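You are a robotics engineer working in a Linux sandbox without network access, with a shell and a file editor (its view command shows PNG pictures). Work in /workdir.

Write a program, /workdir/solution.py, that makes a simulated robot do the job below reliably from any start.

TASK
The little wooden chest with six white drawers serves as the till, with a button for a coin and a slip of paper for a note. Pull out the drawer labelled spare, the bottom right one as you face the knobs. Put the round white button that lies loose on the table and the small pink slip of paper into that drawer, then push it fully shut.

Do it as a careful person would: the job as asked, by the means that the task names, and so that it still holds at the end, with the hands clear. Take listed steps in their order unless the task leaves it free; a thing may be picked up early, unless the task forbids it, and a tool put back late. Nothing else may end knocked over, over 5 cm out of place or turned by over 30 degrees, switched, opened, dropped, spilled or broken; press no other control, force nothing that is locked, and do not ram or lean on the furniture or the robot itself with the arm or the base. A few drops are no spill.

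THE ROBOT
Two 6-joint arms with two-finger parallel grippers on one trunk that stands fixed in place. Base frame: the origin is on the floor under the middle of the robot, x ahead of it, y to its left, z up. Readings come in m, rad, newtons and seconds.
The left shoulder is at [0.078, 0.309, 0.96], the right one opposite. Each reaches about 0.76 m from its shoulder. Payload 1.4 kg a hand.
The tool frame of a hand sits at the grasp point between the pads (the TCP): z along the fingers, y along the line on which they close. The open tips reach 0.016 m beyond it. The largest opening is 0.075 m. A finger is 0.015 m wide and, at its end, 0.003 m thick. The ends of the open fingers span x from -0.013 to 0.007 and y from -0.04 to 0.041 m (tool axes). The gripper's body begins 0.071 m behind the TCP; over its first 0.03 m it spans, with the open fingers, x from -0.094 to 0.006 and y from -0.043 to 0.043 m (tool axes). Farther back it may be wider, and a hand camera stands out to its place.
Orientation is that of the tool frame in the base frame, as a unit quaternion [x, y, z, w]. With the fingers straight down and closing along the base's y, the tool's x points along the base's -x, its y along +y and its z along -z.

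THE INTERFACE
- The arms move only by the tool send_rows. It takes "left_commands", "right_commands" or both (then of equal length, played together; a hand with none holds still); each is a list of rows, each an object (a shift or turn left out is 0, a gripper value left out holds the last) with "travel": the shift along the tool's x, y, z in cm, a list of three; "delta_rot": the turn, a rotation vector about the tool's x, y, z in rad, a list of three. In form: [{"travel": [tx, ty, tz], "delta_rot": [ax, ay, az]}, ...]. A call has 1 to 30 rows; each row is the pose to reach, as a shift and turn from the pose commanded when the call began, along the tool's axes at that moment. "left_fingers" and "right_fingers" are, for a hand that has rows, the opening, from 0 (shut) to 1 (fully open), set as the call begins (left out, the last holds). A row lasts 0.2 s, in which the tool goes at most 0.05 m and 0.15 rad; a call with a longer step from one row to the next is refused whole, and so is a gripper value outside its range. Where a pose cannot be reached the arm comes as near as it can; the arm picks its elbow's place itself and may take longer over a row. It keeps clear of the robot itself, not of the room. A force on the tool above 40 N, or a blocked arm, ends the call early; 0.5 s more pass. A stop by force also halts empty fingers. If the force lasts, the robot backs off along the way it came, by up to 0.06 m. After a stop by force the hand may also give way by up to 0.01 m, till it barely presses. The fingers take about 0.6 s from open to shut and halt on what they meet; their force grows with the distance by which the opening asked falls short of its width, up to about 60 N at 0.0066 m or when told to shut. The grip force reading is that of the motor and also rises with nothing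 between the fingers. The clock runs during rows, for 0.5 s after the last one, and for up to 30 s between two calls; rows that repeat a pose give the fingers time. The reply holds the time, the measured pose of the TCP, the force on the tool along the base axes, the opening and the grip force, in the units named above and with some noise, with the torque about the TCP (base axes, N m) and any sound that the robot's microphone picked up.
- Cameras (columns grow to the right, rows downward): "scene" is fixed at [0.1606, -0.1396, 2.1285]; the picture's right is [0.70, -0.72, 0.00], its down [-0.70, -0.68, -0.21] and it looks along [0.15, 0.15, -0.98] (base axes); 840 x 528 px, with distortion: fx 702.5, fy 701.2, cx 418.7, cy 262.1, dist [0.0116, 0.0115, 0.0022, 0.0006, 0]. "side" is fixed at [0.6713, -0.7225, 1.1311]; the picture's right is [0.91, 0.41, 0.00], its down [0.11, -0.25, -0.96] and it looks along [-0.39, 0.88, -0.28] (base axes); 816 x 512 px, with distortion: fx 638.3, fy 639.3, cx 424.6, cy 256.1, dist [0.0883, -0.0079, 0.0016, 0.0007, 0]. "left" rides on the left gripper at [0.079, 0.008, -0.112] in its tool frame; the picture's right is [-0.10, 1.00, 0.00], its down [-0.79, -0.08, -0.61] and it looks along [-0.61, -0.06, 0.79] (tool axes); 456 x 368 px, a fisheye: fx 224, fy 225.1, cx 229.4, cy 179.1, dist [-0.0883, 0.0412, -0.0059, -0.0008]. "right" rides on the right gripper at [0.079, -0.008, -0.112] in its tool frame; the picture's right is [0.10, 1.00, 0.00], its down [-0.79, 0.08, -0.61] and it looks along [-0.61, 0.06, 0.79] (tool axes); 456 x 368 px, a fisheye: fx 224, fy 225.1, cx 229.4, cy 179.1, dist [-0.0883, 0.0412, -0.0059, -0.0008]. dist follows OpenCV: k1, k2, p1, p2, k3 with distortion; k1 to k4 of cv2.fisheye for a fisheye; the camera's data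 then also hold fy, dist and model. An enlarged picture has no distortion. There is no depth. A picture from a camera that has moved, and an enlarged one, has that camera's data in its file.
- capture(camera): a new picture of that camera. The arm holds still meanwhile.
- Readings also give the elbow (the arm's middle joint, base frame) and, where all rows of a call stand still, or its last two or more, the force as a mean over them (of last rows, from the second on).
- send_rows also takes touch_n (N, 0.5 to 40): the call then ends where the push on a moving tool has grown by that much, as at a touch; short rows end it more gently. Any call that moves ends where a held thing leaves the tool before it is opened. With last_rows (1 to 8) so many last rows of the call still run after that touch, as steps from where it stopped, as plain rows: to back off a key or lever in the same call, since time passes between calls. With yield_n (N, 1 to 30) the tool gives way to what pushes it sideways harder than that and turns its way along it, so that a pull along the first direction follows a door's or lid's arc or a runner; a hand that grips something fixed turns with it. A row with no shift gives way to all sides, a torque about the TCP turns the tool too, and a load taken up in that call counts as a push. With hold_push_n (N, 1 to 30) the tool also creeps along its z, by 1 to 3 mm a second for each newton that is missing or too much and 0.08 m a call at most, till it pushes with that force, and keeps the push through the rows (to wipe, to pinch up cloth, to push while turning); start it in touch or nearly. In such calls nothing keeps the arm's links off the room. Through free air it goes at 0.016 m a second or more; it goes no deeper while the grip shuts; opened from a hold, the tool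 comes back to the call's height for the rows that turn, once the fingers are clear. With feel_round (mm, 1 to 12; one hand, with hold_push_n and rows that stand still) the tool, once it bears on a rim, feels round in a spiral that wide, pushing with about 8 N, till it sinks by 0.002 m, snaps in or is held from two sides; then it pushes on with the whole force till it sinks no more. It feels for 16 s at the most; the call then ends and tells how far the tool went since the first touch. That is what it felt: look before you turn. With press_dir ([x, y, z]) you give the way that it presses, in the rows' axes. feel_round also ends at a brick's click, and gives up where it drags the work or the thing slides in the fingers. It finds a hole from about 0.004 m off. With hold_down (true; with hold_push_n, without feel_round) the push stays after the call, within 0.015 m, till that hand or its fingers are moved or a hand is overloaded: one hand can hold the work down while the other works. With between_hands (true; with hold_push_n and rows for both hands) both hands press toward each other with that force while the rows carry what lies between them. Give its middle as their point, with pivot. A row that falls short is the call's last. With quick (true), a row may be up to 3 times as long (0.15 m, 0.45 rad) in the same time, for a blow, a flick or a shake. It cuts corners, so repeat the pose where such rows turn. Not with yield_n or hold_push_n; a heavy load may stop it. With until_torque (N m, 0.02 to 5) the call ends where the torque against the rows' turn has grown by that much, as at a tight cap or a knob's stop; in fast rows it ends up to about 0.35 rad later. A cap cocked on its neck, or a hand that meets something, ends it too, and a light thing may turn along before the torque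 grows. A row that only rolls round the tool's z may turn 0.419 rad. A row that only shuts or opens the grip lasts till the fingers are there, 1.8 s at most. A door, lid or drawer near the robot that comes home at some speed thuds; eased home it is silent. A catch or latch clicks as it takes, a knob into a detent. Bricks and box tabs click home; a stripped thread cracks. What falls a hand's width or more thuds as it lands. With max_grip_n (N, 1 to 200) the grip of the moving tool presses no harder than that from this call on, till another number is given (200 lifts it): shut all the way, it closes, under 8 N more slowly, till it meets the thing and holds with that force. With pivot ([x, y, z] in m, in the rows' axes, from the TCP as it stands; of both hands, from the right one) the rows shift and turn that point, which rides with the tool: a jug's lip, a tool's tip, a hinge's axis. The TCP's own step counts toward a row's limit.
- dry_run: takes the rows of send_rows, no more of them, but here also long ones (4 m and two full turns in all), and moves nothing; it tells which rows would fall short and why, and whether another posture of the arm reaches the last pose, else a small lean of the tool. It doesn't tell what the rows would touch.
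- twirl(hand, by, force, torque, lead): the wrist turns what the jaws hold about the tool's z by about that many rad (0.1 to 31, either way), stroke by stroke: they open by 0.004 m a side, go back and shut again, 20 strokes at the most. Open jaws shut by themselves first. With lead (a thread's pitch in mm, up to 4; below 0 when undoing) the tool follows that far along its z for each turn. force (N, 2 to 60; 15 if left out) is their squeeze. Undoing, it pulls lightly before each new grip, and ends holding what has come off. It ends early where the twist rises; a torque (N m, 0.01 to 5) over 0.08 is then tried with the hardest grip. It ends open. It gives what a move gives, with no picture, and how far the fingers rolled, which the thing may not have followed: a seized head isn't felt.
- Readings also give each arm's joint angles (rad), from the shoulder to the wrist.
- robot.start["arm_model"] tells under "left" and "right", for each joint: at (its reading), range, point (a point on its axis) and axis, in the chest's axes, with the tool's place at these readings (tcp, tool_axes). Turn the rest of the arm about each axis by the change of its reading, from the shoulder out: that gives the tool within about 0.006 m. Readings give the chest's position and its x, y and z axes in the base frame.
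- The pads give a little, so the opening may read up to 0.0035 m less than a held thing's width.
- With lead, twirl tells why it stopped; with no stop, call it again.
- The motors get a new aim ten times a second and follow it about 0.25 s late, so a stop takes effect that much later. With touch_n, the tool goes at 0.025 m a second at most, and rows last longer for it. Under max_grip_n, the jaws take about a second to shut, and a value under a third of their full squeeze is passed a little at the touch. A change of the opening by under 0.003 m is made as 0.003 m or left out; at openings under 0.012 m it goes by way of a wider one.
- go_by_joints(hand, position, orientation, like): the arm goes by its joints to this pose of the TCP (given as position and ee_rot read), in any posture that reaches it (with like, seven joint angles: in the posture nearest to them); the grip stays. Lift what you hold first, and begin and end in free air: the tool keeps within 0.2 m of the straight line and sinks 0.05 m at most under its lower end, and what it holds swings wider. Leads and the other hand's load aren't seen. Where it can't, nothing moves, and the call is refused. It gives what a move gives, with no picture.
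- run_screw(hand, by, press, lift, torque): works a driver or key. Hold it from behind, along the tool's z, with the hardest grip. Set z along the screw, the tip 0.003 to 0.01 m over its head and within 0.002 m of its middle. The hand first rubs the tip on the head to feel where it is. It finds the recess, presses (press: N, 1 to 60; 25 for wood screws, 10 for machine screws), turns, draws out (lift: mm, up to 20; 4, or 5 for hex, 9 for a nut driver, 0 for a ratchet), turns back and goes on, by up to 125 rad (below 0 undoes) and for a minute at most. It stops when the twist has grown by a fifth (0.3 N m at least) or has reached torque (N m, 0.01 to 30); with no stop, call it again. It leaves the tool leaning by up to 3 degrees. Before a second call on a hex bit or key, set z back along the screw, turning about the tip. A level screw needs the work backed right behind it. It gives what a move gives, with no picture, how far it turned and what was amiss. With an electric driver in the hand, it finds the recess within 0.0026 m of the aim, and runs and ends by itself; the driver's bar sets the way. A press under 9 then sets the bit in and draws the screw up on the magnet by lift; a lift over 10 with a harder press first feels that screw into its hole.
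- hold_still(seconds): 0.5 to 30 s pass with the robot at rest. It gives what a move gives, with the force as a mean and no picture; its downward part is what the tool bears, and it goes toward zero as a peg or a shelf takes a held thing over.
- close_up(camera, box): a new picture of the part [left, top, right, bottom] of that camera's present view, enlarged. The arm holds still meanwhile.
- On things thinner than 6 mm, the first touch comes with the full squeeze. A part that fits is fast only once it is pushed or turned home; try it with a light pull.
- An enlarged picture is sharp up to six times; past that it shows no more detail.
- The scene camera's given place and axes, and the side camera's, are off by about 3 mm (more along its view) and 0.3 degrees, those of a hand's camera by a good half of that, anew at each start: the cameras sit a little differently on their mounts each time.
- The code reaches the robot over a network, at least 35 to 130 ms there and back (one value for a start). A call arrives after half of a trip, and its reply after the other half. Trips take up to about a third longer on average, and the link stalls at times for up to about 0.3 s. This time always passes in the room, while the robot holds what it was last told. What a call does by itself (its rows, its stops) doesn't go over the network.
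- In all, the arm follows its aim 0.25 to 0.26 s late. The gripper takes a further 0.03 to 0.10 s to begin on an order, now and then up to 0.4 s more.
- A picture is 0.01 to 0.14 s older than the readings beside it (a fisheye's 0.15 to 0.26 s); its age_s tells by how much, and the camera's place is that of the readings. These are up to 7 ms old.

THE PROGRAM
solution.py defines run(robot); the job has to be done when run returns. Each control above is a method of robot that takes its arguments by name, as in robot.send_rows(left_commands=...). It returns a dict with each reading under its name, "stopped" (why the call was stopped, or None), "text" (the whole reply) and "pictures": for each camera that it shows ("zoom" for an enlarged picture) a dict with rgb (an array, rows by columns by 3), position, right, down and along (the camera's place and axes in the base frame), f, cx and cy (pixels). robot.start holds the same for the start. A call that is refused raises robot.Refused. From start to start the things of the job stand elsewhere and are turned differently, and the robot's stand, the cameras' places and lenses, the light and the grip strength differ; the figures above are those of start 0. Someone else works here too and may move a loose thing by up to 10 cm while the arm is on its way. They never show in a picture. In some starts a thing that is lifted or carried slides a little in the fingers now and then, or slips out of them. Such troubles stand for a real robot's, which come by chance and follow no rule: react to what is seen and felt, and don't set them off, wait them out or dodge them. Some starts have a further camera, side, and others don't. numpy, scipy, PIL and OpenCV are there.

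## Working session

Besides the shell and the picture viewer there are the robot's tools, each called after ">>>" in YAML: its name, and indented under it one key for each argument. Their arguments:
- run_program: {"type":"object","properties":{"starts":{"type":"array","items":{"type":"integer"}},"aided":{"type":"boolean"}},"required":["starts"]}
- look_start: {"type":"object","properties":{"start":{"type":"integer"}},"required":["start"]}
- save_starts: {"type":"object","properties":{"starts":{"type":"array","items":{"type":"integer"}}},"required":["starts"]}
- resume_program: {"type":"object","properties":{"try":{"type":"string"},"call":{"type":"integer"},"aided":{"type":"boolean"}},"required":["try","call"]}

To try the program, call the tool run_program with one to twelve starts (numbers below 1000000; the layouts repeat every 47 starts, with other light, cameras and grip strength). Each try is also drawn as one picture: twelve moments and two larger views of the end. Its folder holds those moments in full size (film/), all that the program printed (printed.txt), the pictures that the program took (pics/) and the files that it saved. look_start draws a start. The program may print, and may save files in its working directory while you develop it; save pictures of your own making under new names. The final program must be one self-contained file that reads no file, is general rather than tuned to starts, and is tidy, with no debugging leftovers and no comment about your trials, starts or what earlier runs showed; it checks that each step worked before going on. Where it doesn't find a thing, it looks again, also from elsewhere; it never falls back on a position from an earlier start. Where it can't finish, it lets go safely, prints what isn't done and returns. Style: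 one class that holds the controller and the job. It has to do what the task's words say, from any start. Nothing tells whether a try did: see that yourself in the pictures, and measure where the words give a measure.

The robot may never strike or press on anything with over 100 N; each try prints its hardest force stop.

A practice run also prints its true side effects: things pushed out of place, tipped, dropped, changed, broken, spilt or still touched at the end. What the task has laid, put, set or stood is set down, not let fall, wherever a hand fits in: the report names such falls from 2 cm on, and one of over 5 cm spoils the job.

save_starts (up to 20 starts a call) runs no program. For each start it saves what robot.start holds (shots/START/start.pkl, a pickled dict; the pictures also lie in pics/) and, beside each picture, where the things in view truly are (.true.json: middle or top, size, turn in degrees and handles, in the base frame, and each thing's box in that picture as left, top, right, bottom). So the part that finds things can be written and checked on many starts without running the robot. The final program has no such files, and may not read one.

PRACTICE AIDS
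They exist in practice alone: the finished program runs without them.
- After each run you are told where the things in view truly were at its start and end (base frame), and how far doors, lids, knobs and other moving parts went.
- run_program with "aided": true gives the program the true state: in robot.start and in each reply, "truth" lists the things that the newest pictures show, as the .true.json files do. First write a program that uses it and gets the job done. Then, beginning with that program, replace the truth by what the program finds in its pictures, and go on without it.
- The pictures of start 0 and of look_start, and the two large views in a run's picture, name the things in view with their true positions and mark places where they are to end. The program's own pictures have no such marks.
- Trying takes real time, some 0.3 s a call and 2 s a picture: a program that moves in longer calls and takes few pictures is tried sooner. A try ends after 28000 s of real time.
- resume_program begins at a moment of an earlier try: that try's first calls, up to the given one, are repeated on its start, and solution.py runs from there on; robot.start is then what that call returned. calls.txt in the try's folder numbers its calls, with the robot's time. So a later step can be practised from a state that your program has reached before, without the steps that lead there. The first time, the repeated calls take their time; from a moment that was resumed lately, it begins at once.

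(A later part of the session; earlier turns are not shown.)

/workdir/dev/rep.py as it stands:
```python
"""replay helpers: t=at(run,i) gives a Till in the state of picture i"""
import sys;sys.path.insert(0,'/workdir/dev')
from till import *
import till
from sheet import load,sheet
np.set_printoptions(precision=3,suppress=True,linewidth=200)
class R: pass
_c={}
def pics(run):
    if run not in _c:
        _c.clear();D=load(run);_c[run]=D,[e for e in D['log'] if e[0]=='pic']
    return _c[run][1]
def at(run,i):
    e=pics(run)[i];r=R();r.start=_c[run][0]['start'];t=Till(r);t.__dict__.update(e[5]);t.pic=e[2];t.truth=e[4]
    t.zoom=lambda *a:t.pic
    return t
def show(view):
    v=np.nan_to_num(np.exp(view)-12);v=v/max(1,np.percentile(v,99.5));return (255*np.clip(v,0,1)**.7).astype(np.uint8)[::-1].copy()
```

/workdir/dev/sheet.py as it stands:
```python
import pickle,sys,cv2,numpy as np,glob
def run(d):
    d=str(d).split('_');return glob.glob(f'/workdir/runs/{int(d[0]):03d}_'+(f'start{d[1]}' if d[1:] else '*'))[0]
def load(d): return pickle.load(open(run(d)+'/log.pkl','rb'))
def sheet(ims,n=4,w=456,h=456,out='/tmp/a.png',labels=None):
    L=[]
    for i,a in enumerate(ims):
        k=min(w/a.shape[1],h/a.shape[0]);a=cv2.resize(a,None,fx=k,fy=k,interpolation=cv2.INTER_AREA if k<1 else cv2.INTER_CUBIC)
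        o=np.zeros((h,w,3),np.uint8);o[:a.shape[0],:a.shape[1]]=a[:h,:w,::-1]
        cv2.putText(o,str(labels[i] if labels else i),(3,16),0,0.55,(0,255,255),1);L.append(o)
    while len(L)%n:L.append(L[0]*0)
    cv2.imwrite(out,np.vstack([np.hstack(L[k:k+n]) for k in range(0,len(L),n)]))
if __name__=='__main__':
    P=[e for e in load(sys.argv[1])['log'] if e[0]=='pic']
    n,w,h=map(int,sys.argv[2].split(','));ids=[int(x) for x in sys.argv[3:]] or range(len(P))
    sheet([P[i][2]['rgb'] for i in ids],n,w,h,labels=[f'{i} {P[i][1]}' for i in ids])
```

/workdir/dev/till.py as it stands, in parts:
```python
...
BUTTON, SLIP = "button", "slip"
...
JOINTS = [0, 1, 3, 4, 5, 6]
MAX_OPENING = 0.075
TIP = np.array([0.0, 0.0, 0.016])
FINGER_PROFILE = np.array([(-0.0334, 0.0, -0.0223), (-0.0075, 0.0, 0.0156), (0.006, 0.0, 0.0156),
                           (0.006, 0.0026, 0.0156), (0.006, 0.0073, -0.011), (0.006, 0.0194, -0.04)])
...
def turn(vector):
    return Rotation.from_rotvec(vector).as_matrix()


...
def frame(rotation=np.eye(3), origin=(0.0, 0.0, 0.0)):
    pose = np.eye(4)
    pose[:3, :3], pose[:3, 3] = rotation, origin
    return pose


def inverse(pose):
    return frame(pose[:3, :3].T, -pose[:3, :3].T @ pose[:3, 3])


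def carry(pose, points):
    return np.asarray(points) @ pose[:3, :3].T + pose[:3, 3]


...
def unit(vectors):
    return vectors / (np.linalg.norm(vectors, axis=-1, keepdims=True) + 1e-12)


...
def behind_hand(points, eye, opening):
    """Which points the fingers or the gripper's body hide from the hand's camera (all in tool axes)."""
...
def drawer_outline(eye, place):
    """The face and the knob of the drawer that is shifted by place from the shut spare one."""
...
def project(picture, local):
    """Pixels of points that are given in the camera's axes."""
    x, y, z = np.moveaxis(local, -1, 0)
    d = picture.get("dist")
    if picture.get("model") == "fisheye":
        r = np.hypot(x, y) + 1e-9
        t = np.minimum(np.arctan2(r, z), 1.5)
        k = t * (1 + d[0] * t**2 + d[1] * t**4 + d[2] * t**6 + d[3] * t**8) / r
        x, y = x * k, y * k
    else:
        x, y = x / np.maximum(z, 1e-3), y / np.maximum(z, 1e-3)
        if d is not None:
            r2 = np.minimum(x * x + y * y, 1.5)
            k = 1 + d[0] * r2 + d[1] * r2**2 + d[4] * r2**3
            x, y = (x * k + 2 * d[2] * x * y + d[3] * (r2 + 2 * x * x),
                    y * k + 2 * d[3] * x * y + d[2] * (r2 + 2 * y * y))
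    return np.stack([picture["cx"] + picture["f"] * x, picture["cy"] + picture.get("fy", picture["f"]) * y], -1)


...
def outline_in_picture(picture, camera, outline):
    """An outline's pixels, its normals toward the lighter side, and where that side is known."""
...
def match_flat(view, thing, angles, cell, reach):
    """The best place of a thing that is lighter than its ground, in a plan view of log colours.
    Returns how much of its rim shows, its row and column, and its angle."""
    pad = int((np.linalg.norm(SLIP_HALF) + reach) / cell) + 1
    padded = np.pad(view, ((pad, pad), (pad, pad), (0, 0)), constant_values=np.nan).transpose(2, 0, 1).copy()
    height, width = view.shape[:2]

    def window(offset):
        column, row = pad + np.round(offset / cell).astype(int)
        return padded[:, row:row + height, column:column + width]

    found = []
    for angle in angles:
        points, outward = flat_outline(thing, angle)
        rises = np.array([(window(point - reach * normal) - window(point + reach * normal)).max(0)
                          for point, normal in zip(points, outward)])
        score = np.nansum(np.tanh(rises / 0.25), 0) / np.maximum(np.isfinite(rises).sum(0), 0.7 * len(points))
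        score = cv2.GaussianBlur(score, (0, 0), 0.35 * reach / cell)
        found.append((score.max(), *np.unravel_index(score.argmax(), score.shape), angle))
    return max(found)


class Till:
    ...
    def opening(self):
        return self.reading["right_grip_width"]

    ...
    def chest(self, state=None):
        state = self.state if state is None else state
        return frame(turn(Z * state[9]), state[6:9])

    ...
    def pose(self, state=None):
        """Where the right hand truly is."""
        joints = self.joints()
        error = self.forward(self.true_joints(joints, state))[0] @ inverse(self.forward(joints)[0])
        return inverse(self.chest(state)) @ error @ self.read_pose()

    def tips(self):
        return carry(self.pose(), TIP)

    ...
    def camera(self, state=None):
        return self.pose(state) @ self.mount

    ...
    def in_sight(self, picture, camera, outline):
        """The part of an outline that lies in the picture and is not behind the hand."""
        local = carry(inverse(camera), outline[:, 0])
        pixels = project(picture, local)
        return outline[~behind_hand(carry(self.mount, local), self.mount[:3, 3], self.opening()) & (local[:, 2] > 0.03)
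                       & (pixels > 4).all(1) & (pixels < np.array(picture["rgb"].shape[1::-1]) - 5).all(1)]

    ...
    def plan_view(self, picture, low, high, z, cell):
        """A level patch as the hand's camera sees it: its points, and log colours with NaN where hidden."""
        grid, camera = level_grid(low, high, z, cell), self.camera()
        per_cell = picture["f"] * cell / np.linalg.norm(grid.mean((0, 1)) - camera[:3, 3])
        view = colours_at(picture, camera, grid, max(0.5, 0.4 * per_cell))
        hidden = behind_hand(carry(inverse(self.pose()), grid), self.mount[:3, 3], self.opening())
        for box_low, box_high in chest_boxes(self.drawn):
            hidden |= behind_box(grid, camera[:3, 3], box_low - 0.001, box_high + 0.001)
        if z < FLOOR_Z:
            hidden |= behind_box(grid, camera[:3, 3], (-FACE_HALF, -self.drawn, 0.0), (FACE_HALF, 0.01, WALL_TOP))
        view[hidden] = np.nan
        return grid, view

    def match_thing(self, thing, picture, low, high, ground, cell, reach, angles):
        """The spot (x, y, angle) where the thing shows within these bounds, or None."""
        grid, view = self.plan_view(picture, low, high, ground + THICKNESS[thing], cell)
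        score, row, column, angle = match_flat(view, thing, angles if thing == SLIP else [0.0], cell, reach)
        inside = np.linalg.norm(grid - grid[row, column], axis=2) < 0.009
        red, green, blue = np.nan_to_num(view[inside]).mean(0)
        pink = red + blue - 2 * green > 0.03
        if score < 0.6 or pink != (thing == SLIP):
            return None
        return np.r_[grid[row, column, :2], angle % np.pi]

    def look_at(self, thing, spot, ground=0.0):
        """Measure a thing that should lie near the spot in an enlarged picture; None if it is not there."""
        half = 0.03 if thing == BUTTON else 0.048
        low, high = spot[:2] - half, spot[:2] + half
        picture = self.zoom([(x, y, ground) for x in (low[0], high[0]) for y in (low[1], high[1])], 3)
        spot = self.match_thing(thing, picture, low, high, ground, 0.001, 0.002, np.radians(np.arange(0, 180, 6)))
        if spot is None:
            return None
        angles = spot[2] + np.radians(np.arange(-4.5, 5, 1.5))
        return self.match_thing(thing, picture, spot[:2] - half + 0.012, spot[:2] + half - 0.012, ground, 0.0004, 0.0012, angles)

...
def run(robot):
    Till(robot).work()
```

View /tmp/a.png

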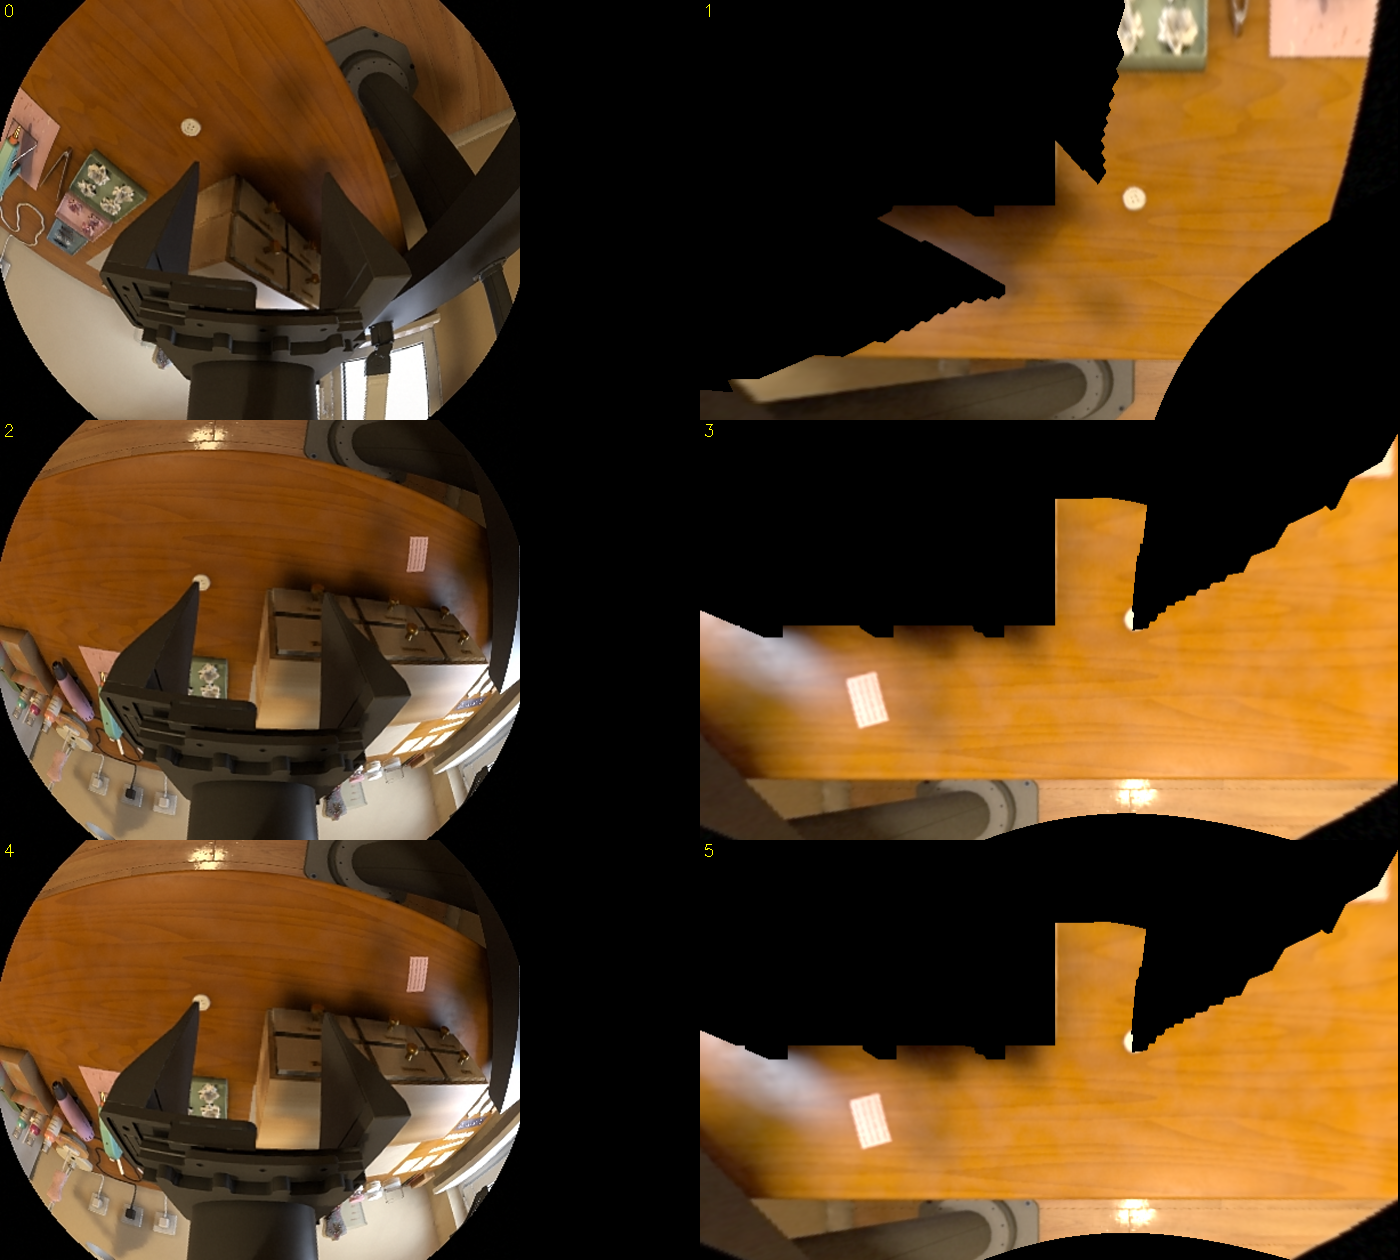

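```bash
cd /workdir && python - <<'E'
s=open('dev/till.py').read()
s=s.replace('''    height, width = view.shape[:2]

    def window''','''    height, width = view.shape[:2]
    pink = cv2.blur(np.nan_to_num(view @ np.float32([1, -2, 1]) - 0.03), (int(0.013 / cell),) * 2) > 0

    def window''')
s=s.replace("0.7 * len(points))\n        score = cv2.GaussianBlur(score, (0, 0), 0.35 * reach / cell)","0.8 * len(points))\n        score = cv2.GaussianBlur(score, (0, 0), 0.35 * reach / cell) * (pink == (thing == SLIP))")
a=s.index("        inside = np.linalg.norm(grid - grid[row");b=s.index("    def look_at")
s=s[:a]+"        return np.r_[grid[row, column, :2], angle % np.pi] if score > 0.6 else None\n\n"+s[b:]
s=s.replace('''        t = np.minimum(np.arctan2(r, z), 1.5)
        k = t * (1 + d[0] * t**2 + d[1] * t**4 + d[2] * t**6 + d[3] * t**8) / r
''','''        t = np.minimum(np.arctan2(r, z), 1.5)
        k = t * (1 + d[0] * t**2 + d[1] * t**4 + d[2] * t**6 + d[3] * t**8) / r
''')
s=s.replace('''        hidden = behind_hand(carry(inverse(self.pose()), grid), self.mount[:3, 3], self.opening())
''','''        hidden = behind_hand(carry(inverse(self.pose()), grid), self.mount[:3, 3], self.opening())
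        hidden |= unit(grid - camera[:3, 3]) @ camera[:3, 2] < np.cos(FIELD)
''')
s=s.replace("MAX_OPENING = 0.075\n","MAX_OPENING = 0.075\nFIELD = np.radians(60)\n")
open('dev/till.py','w').write(s)
E
```

```text
(no output)
```

>>> run_program:
  starts: [6]
  aided: true

```text
start 6: the program ran to its end; ended at 194 s after 172 calls; force stops 0; side effects: none; picture: runs/012_start6/film.png
truly, at the start (base frame, m): spare drawer middle [0.459, 0.03, 0.782], slid to 0.0 (shut 0.0, open 0.095); button middle [0.521, -0.098, 0.762], turned -22.0 degrees; pink offcut of collage paper middle [0.276, 0.035, 0.761], its own corners [[0.276, 0.006, 0.76], [0.301, 0.05, 0.76], [0.275, 0.065, 0.76], [0.25, 0.021, 0.76]], 100% lying open; brown offcut of collage paper middle [0.283, 0.544, 0.761], its own corners [[0.263, 0.523, 0.76], [0.311, 0.537, 0.76], [0.302, 0.566, 0.76], [0.255, 0.552, 0.76]], 100% lying open; papered torso middle [0.171, 0.517, 0.766], turned -45.0 degrees; pearl flourish middle [0.23, 0.611, 0.762], turned -45.0 degrees; buds drawer middle [0.312, 0.177, 0.838], slid to 0.0 (shut 0.0, open 0.095); white torso middle [0.118, 0.57, 0.766], turned -45.0 degrees; pearl flourish middle [0.201, 0.64, 0.762], turned -45.0 degrees; blossoms drawer middle [0.386, 0.103, 0.838], slid to 0.0 (shut 0.0, open 0.095); buttons drawer middle [0.459, 0.03, 0.838], slid to 0.0 (shut 0.0, open 0.095); peach-rose dress form middle [0.504, 0.361, 0.779], turned -38.0 degrees; flourish card middle [0.187, 0.654, 0.76], turned -45.0 degrees; glue sticks drawer middle [0.312, 0.177, 0.782], slid to 0.0 (shut 0.0, open 0.095); rhinestone flourish middle [0.172, 0.669, 0.762], turned -45.0 degrees; pearl-trimmed dress form middle [0.581, 0.314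, 0.872], turned -57.0 degrees
truly, at the end (base frame, m): spare drawer middle [0.46, 0.03, 0.782], slid to 0.0 (shut 0.0, open 0.095); button middle [0.461, 0.031, 0.773], turned -31.0 degrees; pink offcut of collage paper middle [0.475, 0.032, 0.774], its own corners [[0.468, 0.004, 0.774], [0.503, 0.04, 0.771], [0.482, 0.06, 0.773], [0.447, 0.025, 0.776]], 100% lying open; buttons drawer middle [0.46, 0.03, 0.838], slid to 0.0001 (shut 0.0, open 0.095); blossoms drawer middle [0.386, 0.104, 0.838], slid to 0.0 (shut 0.0, open 0.095); cameos drawer middle [0.386, 0.104, 0.782], slid to 0.0 (shut 0.0, open 0.095); trim chest middle [0.4, 0.117, 0.819], turned -45.0 degrees; brown offcut of collage paper middle [0.283, 0.544, 0.761], its own corners [[0.263, 0.523, 0.76], [0.311, 0.537, 0.76], [0.302, 0.566, 0.76], [0.255, 0.552, 0.76]], 100% lying open; papered torso middle [0.171, 0.517, 0.766], turned -45.0 degrees; white paper rose middle [0.627, 0.018, 0.772], turned -180.0 degrees; white paper rose middle [0.66, -0.016, 0.772], turned -82.0 degrees; pearl flourish middle [0.23, 0.611, 0.762], turned -45.0 degrees; green rose tray middle [0.661, 0.018, 0.767], turned -45.0 degrees; buds drawer middle [0.312, 0.177, 0.838], slid to 0.0 (shut 0.0, open 0.095); white torso middle [0.118, 0.57, 0.766], turned -45.0 degrees; white paper rose middle [0.661, 0.053, 0.772], turned -126.0 degrees
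truly, parts that move: spare drawer slides from 0 (shut) to 95 (open) mm: 0 at the start, 0 to 95 on the way, 0 at the end; buds drawer slides from 0 (shut) to 95 (open) mm: 0 at the start, 0 to 0 on the way, 0 at the end; blossoms drawer slides from 0 (shut) to 95 (open) mm: 0 at the start, 0 to 0 on the way, 0 at the end; buttons drawer slides from 0 (shut) to 95 (open) mm: 0 at the start, 0 to 0.1 on the way, 0.1 at the end; glue sticks drawer slides from 0 (shut) to 95 (open) mm: 0 at the start, 0 to 0 on the way, 0 at the end; cameos drawer slides from 0 (shut) to 95 (open) mm: 0 at the start, 0 to 0 on the way, 0 at the end
stowed {'button', 'slip'} drawn 0.0
```

```bash
cd /workdir
sed -n '16,$p' runs/012*/trace.txt | grep -v 'travel\|>.*>' | cut -c1-150 | sed 's/  */ /g; s/ -> None//; s/ A / /'; python - <<'E'
import sys;sys.path.insert(0,'/workdir/dev')
from rep import *
P=pics(12);ids=[i for i,e in enumerate(P) if 'SNAP' in e[1] or 'in_drawer' in e[1]]
sheet([P[i][2]['rgb'] for i in ids],5,380,260,labels=[f'{i} {P[i][1]}' for i in ids])
E
```

```text
 > lay_out
 match_chest 0.7729
 flat button 0.002 1.00
 flat button 0.001 1.00
 flat button 0.0004 1.00
 look_at button [134. -2. 0.] -> [134. -1.4 0. ] [17/11 t16 tip [ 73.8 -85.8 145.5] h104 p15 w75.0] TRUE b[133.6 -0.4 2. ] s[-133.6 -79.6
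 match_chest 0.8006
 flat slip 0.002 0.98
 flat slip 0.001 0.95
 flat slip 0.0004 0.99
 look_at slip [-134. -80. 1832.6] -> [-134.6 -80. 1832.6] [21/14 t18 tip [ 80.2 -84.8 148.7] h101 p15 w75.0] TRUE b[133.6 -0.4 2. ] s[-133.6
 > slide slip L9
 match_chest 0.8571
 flat slip 0.001 0.90
 flat slip 0.0004 0.95
 look_at slip [-134.6 -80. 1832.6] -> [-135. -80. 1832.6] [24/16 t25 tip [-113. -72.5 45.7] h146 p31 w14.5] TRUE b[133.6 -0.4 2. ] s[-1
 settle [28/16 t30 tip [-139.3 -74.2 8. ] h151 p32 w14.5] 
 relax [ 0. 0. 12.] [49/16 t57 tip [ 179. -107.2 9.2] h151 p32 w13.5] 
 match_chest 0
 flat slip 0.001 0.96
 flat slip 0.0004 0.99
 look_at slip [ 188.7 -115.2 2.5] -> [ 183.1 -114.6 1832.6] [53/19 t58 tip [ 200.5 -114.3 60. ] h150 p32 w13.5] TRUE b[133.6 -0.4 2. ] s[ 1
 slide slip L9 -> True [53/19 t58 tip [ 200.5 -114.3 60. ] h150 p32 w13.5] cpu4
 lay_out [53/19 t58 tip [ 200.5 -114.3 60. ] h150 p32 w13.5] cpu7
 > pull_drawer
 match_chest 0.956
 settle [59/20 t67 tip [ 8.1 -29.5 28.2] h120 p70 w25.5] 
 settle [64/20 t72 tip [ -1.4 -14.3 24.2] h120 p70 w25.5] 
 grip 0 [65/20 t74 tip [ -1.6 -14.5 24.1] h120 p70 w14.5] 
 grip 0.026 [69/21 t79 tip [ -2.4 -109.8 22.9] h120 p70 w26.5] 
 relax [ 14.1 -24.4 10.3] [71/22 t81 tip [ 13.2 -135. 25.6] h120 p69 w26.5] 
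 match_chest 0.9846
 measure_drawer [76/25 t86 tip [ 78.1 -96.3 85.8] h126 p30 w74.7] TRUE b[133.6 -0.4 2. ] s[ 186. -112.1 1. ] d95 
 match_chest 0.8495
 measure_drawer -> 0.0915 [79/27 t88 tip [102.2 -58.5 126.4] h132 p25 w74.7] TRUE b[133.6 -0.4 2. ] s[ 186. -112.1 1. ] d95 
 pull_drawer [79/27 t88 tip [102.2 -58.5 126.4] h132 p25 w74.7] cpu3
 > take_button
 match_chest 0.7368
 flat button 0.001 1.00
 flat button 0.0004 1.00
 look_at button [134. -1.4 0. ] -> [134.4 -2.4 0. ] [82/29 t92 tip [134.7 -9.4 39.7] h99 p15 w36.2] TRUE b[133.6 -0.4 2. ] s[ 186. -112
 settle [86/29 t96 tip [133.7 -0.1 6.7] h100 p15 w36.2] 
 grip 0 [88/29 t99 tip [133.4 0.6 3.1] h99 p15 w20.5] 
 relax [ 0. 0. 25.] [90/30 t101 tip [132. -3.7 19.3] h101 p15 w20.5] 
 take_button -> True [91/31 t101 tip [132. -3.7 19.3] h101 p15 w20.5] cpu1
 > lay_in_drawer button
 match_chest 0.7708
 settle [97/32 t107 tip [ -0.5 -45.3 71.6] h90 p35 w20.5] 
 grip 0.027 [101/32 t112 tip [ 0.5 -45.9 16.1] h90 p35 w26.5] 
 lay_in_drawer button [104/33 t115 tip [ -1.2 -46.6 70. ] h90 p35 w26.5] cpu1
 > in_drawer button
 match_chest 0.7715
 flat button 0.001 0.94
 in_drawer button -> True [107/35 t117 tip [ 0.9 -8.8 160. ] h91 p22 w74.7] TRUE b[ 0. -46.4 13. ] s[ 186. -112.1 1. ] d95 cpu1
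 > take_slip
 > slide slip L2 -15
 grip 0.014 [109/35 t122 tip [ 181.1 -107. 44.5] h115 p12 w13.8] 
 match_chest 0
 flat slip 0.001 0.98
 flat slip 0.0004 1.00
 look_at slip [ 183.1 -114.6 1832.6] -> [ 187.1 -115.2 1832.6] [112/38 t122 tip [ 181.1 -107. 44.5] h115 p12 w13.8] TRUE b[ 0. -46.4 13. ] s[
 settle [116/38 t126 tip [ 182.5 -103.8 8.1] h118 p12 w13.8] 
 relax [ 0. 0. 12.] [124/38 t135 tip [ 194.7 -143.4 4.9] h107 p12 w13.8] 
 match_chest 0.5735
 flat slip 0.001 0.99
 flat slip 0.0004 0.99
 look_at slip [ 200. -154.5 0.6] -> [ 191.6 -155.5 1597. ] [128/41 t136 tip [ 198.8 -147.3 60.4] h106 p12 w13.8] TRUE b[ 0. -46.4 13. ] s[
 slide slip L2 -> True [128/41 t136 tip [ 198.8 -147.3 60.4] h106 p12 w13.8] cpu1
 take_slip -> False [128/41 t136 tip [ 198.8 -147.3 60.4] h106 p12 w13.8] cpu1
 > take_slip
 match_chest 0.8194
 settle [133/42 t144 tip [ 192. -192.2 4.2] h90 p72 w31.8] 
 settle [138/42 t148 tip [ 192.1 -162. 4.3] h90 p72 w31.8] 
 grip 0 [139/42 t151 tip [ 191.6 -162.2 4.2] h90 p72 w1.5] 
 relax [ 0. -5. 40.] [141/43 t153 tip [ 193.8 -163.9 44. ] h90 p72 w1.5] 
 take_slip -> True [142/44 t153 tip [ 193.8 -163.9 44. ] h90 p72 w1.5] cpu0
 > lay_in_drawer slip
 match_chest 0.8712
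 settle [149/45 t160 tip [ 9.1 -52.6 101.1] h90 p25 w1.5] 
 grip 0.01 [153/45 t166 tip [ 10.3 -51.3 33.1] h90 p25 w9.0] 
 lay_in_drawer slip [156/46 t169 tip [ 9.7 -51.9 103.2] h90 p25 w9.0] cpu1
 > in_drawer slip
 match_chest 0.7508
 flat slip 0.001 0.95
 in_drawer slip -> True [160/48 t174 tip [ 1.1 -7.4 159.1] h90 p21 w75.0] TRUE b[ 0. -46.4 13. ] s[ 9.2 -35.8 14. ] d95 cpu1
 > shut_drawer
 match_chest 0.9176
 settle 0.002 [164/49 t181 tip [ 31.3 -120.7 30.4] h105 p62 w0.0] 
 ! 166 ['heard: thud']
 relax [ -0. -30. -0.] [168/49 t189 tip [ 28. -37.3 17.6] h106 p60 w0.0] 
 match_chest 0.9517
 measure_drawer -> 0.0005 [172/52 t193 tip [ 82.9 -92. 93.6] h123 p31 w75.0] TRUE b[ 0. 48.4 13. ] s[ 9.2 59. 14. ] d0 
 shut_drawer [172/52 t193 tip [ 82.9 -92. 93.6] h123 p31 w75.0] cpu2
edge -0.15999999999999998 stowed {'button', 'slip'}
```

View /tmp/a.png

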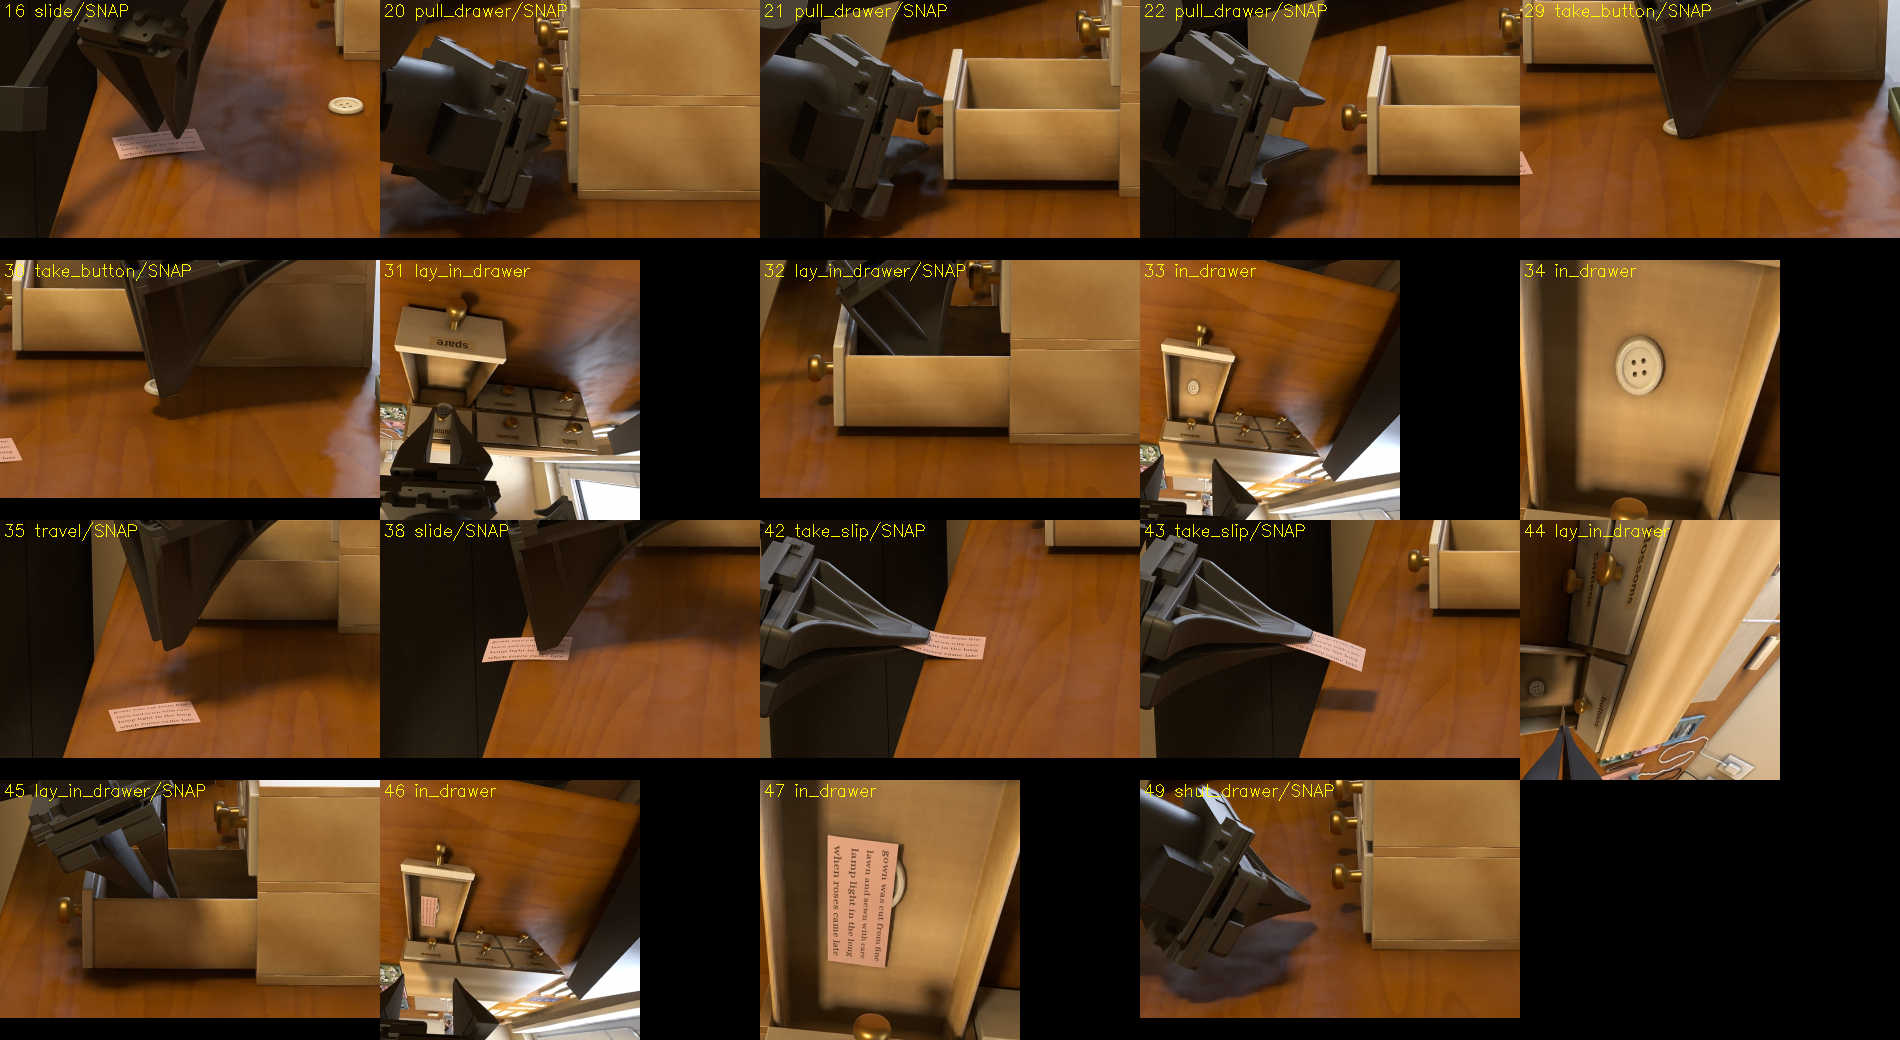

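```bash
cd /workdir && cat > dev/moves.py <<'E'
import sys;sys.path.insert(0,'/workdir/dev')
from rep import *
np.set_printoptions(precision=1,suppress=True,linewidth=200)
run=sys.argv[1];D=load(run);t=None;n=0;k=-1;t0,t1=map(float,sys.argv[2:4])
for e in D['log']:
    if e[0]=='pic': k+=1;continue
    if not t0<=e[3]['time_s']<=t1 or 'right_commands' not in e[2]: prev=e[3];continue
    t=at(run,min(k+1,len(pics(run))-1));t.reading=prev;A=t.pose();a=t.tips();t.reading=prev=e[3]
    row=e[2]['right_commands'][-1];d=carry(A@frame(turn(row['delta_rot']),np.array(row['travel'])/100),TIP)-a
    print(e[3]['time_s'],e[1].split('/')[-1],len(e[2]['right_commands']),'cmd',1000*d,'tip',1000*t.tips(),'F',t.chest()[:3,:3].T@e[3]['right_ft_force'],e[3]['right_grip_width'],e[3]['stopped'] or '')
E
python dev/moves.py 12 178 190; python dev/moves.py 12 125 136;python dev/moves.py 12 49 58; python - <<'E'
import sys;sys.path.insert(0,'/workdir/dev')
from rep import *
ims=[]
for i in (24,26,51):
    t=at(12,i);im=cv2.resize(t.pic['rgb'],None,fx=1.4,fy=1.4);cam=t.camera();print(cam[:3,3])
    o=t.in_sight(t.pic,cam,np.array(drawer_outline(cam[:3,3],-Y*(.095 if i<40 else 0))));px,n,s=outline_in_picture(t.pic,cam,o)
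    for q in px: cv2.circle(im,tuple(int(v) for v in 1.4*q+.7),1,(0,255,0),-1)
    ims.append(im)
sheet(ims,3,638,638)
E
```

```text
178.3 travel 14 cmd [ 20.9 -99.8 -92.6] tip [  31.2 -115.1   79.7] F [-0.3  0.8  2.9] 0.0 
179.5 travel 3 cmd [ -0.6  -1.4 -49.4] tip [  29.6 -121.2   30.5] F [-0.3  0.4  3.4] 0.0 
180.8 settle 1 cmd [ 2.1  1.9 -0.2] tip [  31.3 -120.7   30.4] F [-3.  -1.1  2.1] 0.0 
184.0 shut_drawer 13 cmd [ -0.9 101.2   3.2] tip [ 30.9 -20.8  30.8] F [-0.5 -3.2  3.4] 0.0 
186.2 shut_drawer 8 cmd [-0.  14.2 -0.3] tip [31.5 -8.  28.1] F [-1.6 -5.3  1.8] 0.0 
187.2 shut_drawer 2 cmd [-0.4  1.5  1.9] tip [30.1 -7.3 26.9] F [ 1.8 -0.  -0.7] 0.0 
188.7 relax 5 cmd [ -0.8 -33.5  -5.2] tip [ 28.  -37.3  17.6] F [ 0.2  2.8 -3.2] 0.0 
125.1 settle 1 cmd [-0.5  0.6  1.3] tip [ 183.3 -104.1    8.4] F [-0.4  0.9  1. ] 0.0138 
125.9 settle 1 cmd [-0.2  0.3  1.2] tip [ 182.5 -103.8    8.1] F [-1.7 -3.2 -0.4] 0.0138 
127.3 slide 4 cmd [ -0.2   2.  -10.2] tip [ 183.2 -101.1    2.8] F [ 0.3 -2.1  1.8] 0.0138 
128.5 slide 3 cmd [  1.3 -13.1  -0.6] tip [ 185.9 -104.4    2.9] F [-0.8  1.7  3.7] 0.0138 
129.9 slide 4 cmd [  5.1 -22.3  -0.8] tip [ 191.3 -124.9    2.8] F [3.4 7.  1.2] 0.0138 
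131.1 slide 3 cmd [  6.7 -14.4  -1.5] tip [ 197.2 -139.     2.7] F [1.5 5.1 1.6] 0.0138 
131.8 slide 1 cmd [ 1.5 -0.2 -0.6] tip [ 198.9 -141.2    2.4] F [1.  2.8 3.6] 0.0138 
132.6 slide 1 cmd [-0.1  1.9 -0.3] tip [ 198.9 -140.8    2.4] F [1.4 4.3 3.7] 0.0138 
133.4 slide 1 cmd [-0.2  1.5  0.1] tip [ 198.7 -140.7    2.4] F [0.6 1.7 2.8] 0.0138 
134.8 relax 4 cmd [ 1.   6.7 17.1] tip [ 194.7 -143.4    4.9] F [ 3.   4.4 -2.5] 0.0138 
49.6 slide 3 cmd [15.8 -5.2  0.1] tip [100.  -79.    5.9] F [-4.9 -4.   1. ] 0.0135 
50.8 slide 3 cmd [16.2 -6.  -0.3] tip [116.9 -86.    6. ] F [-3.8 -2.1  2. ] 0.0135 
52.0 slide 3 cmd [16.1 -4.1 -0.1] tip [133.9 -89.1   6.2] F [-4.1 -2.8  1. ] 0.0135 
53.2 slide 3 cmd [15.7 -5.9  0.1] tip [149.  -94.    6.1] F [-2.9 -1.9  0.9] 0.0135 
54.6 slide 4 cmd [17.2 -6.  -0.2] tip [169.  -99.7   6.2] F [-3.2 -3.1  1.1] 0.0135 
55.8 slide 3 cmd [14.  -5.3 -0. ] tip [ 182.2 -105.     6.2] F [-8.1 -6.3  2. ] 0.0135 
57.0 relax 3 cmd [-2.1  2.4 17. ] tip [ 179.  -107.2    9.2] F [ 1.9  1.2 -2.7] 0.0135 
[ 0.159 -0.199  0.159]
[ 0.194 -0.142  0.21 ]
[ 0.163 -0.197  0.165]
```

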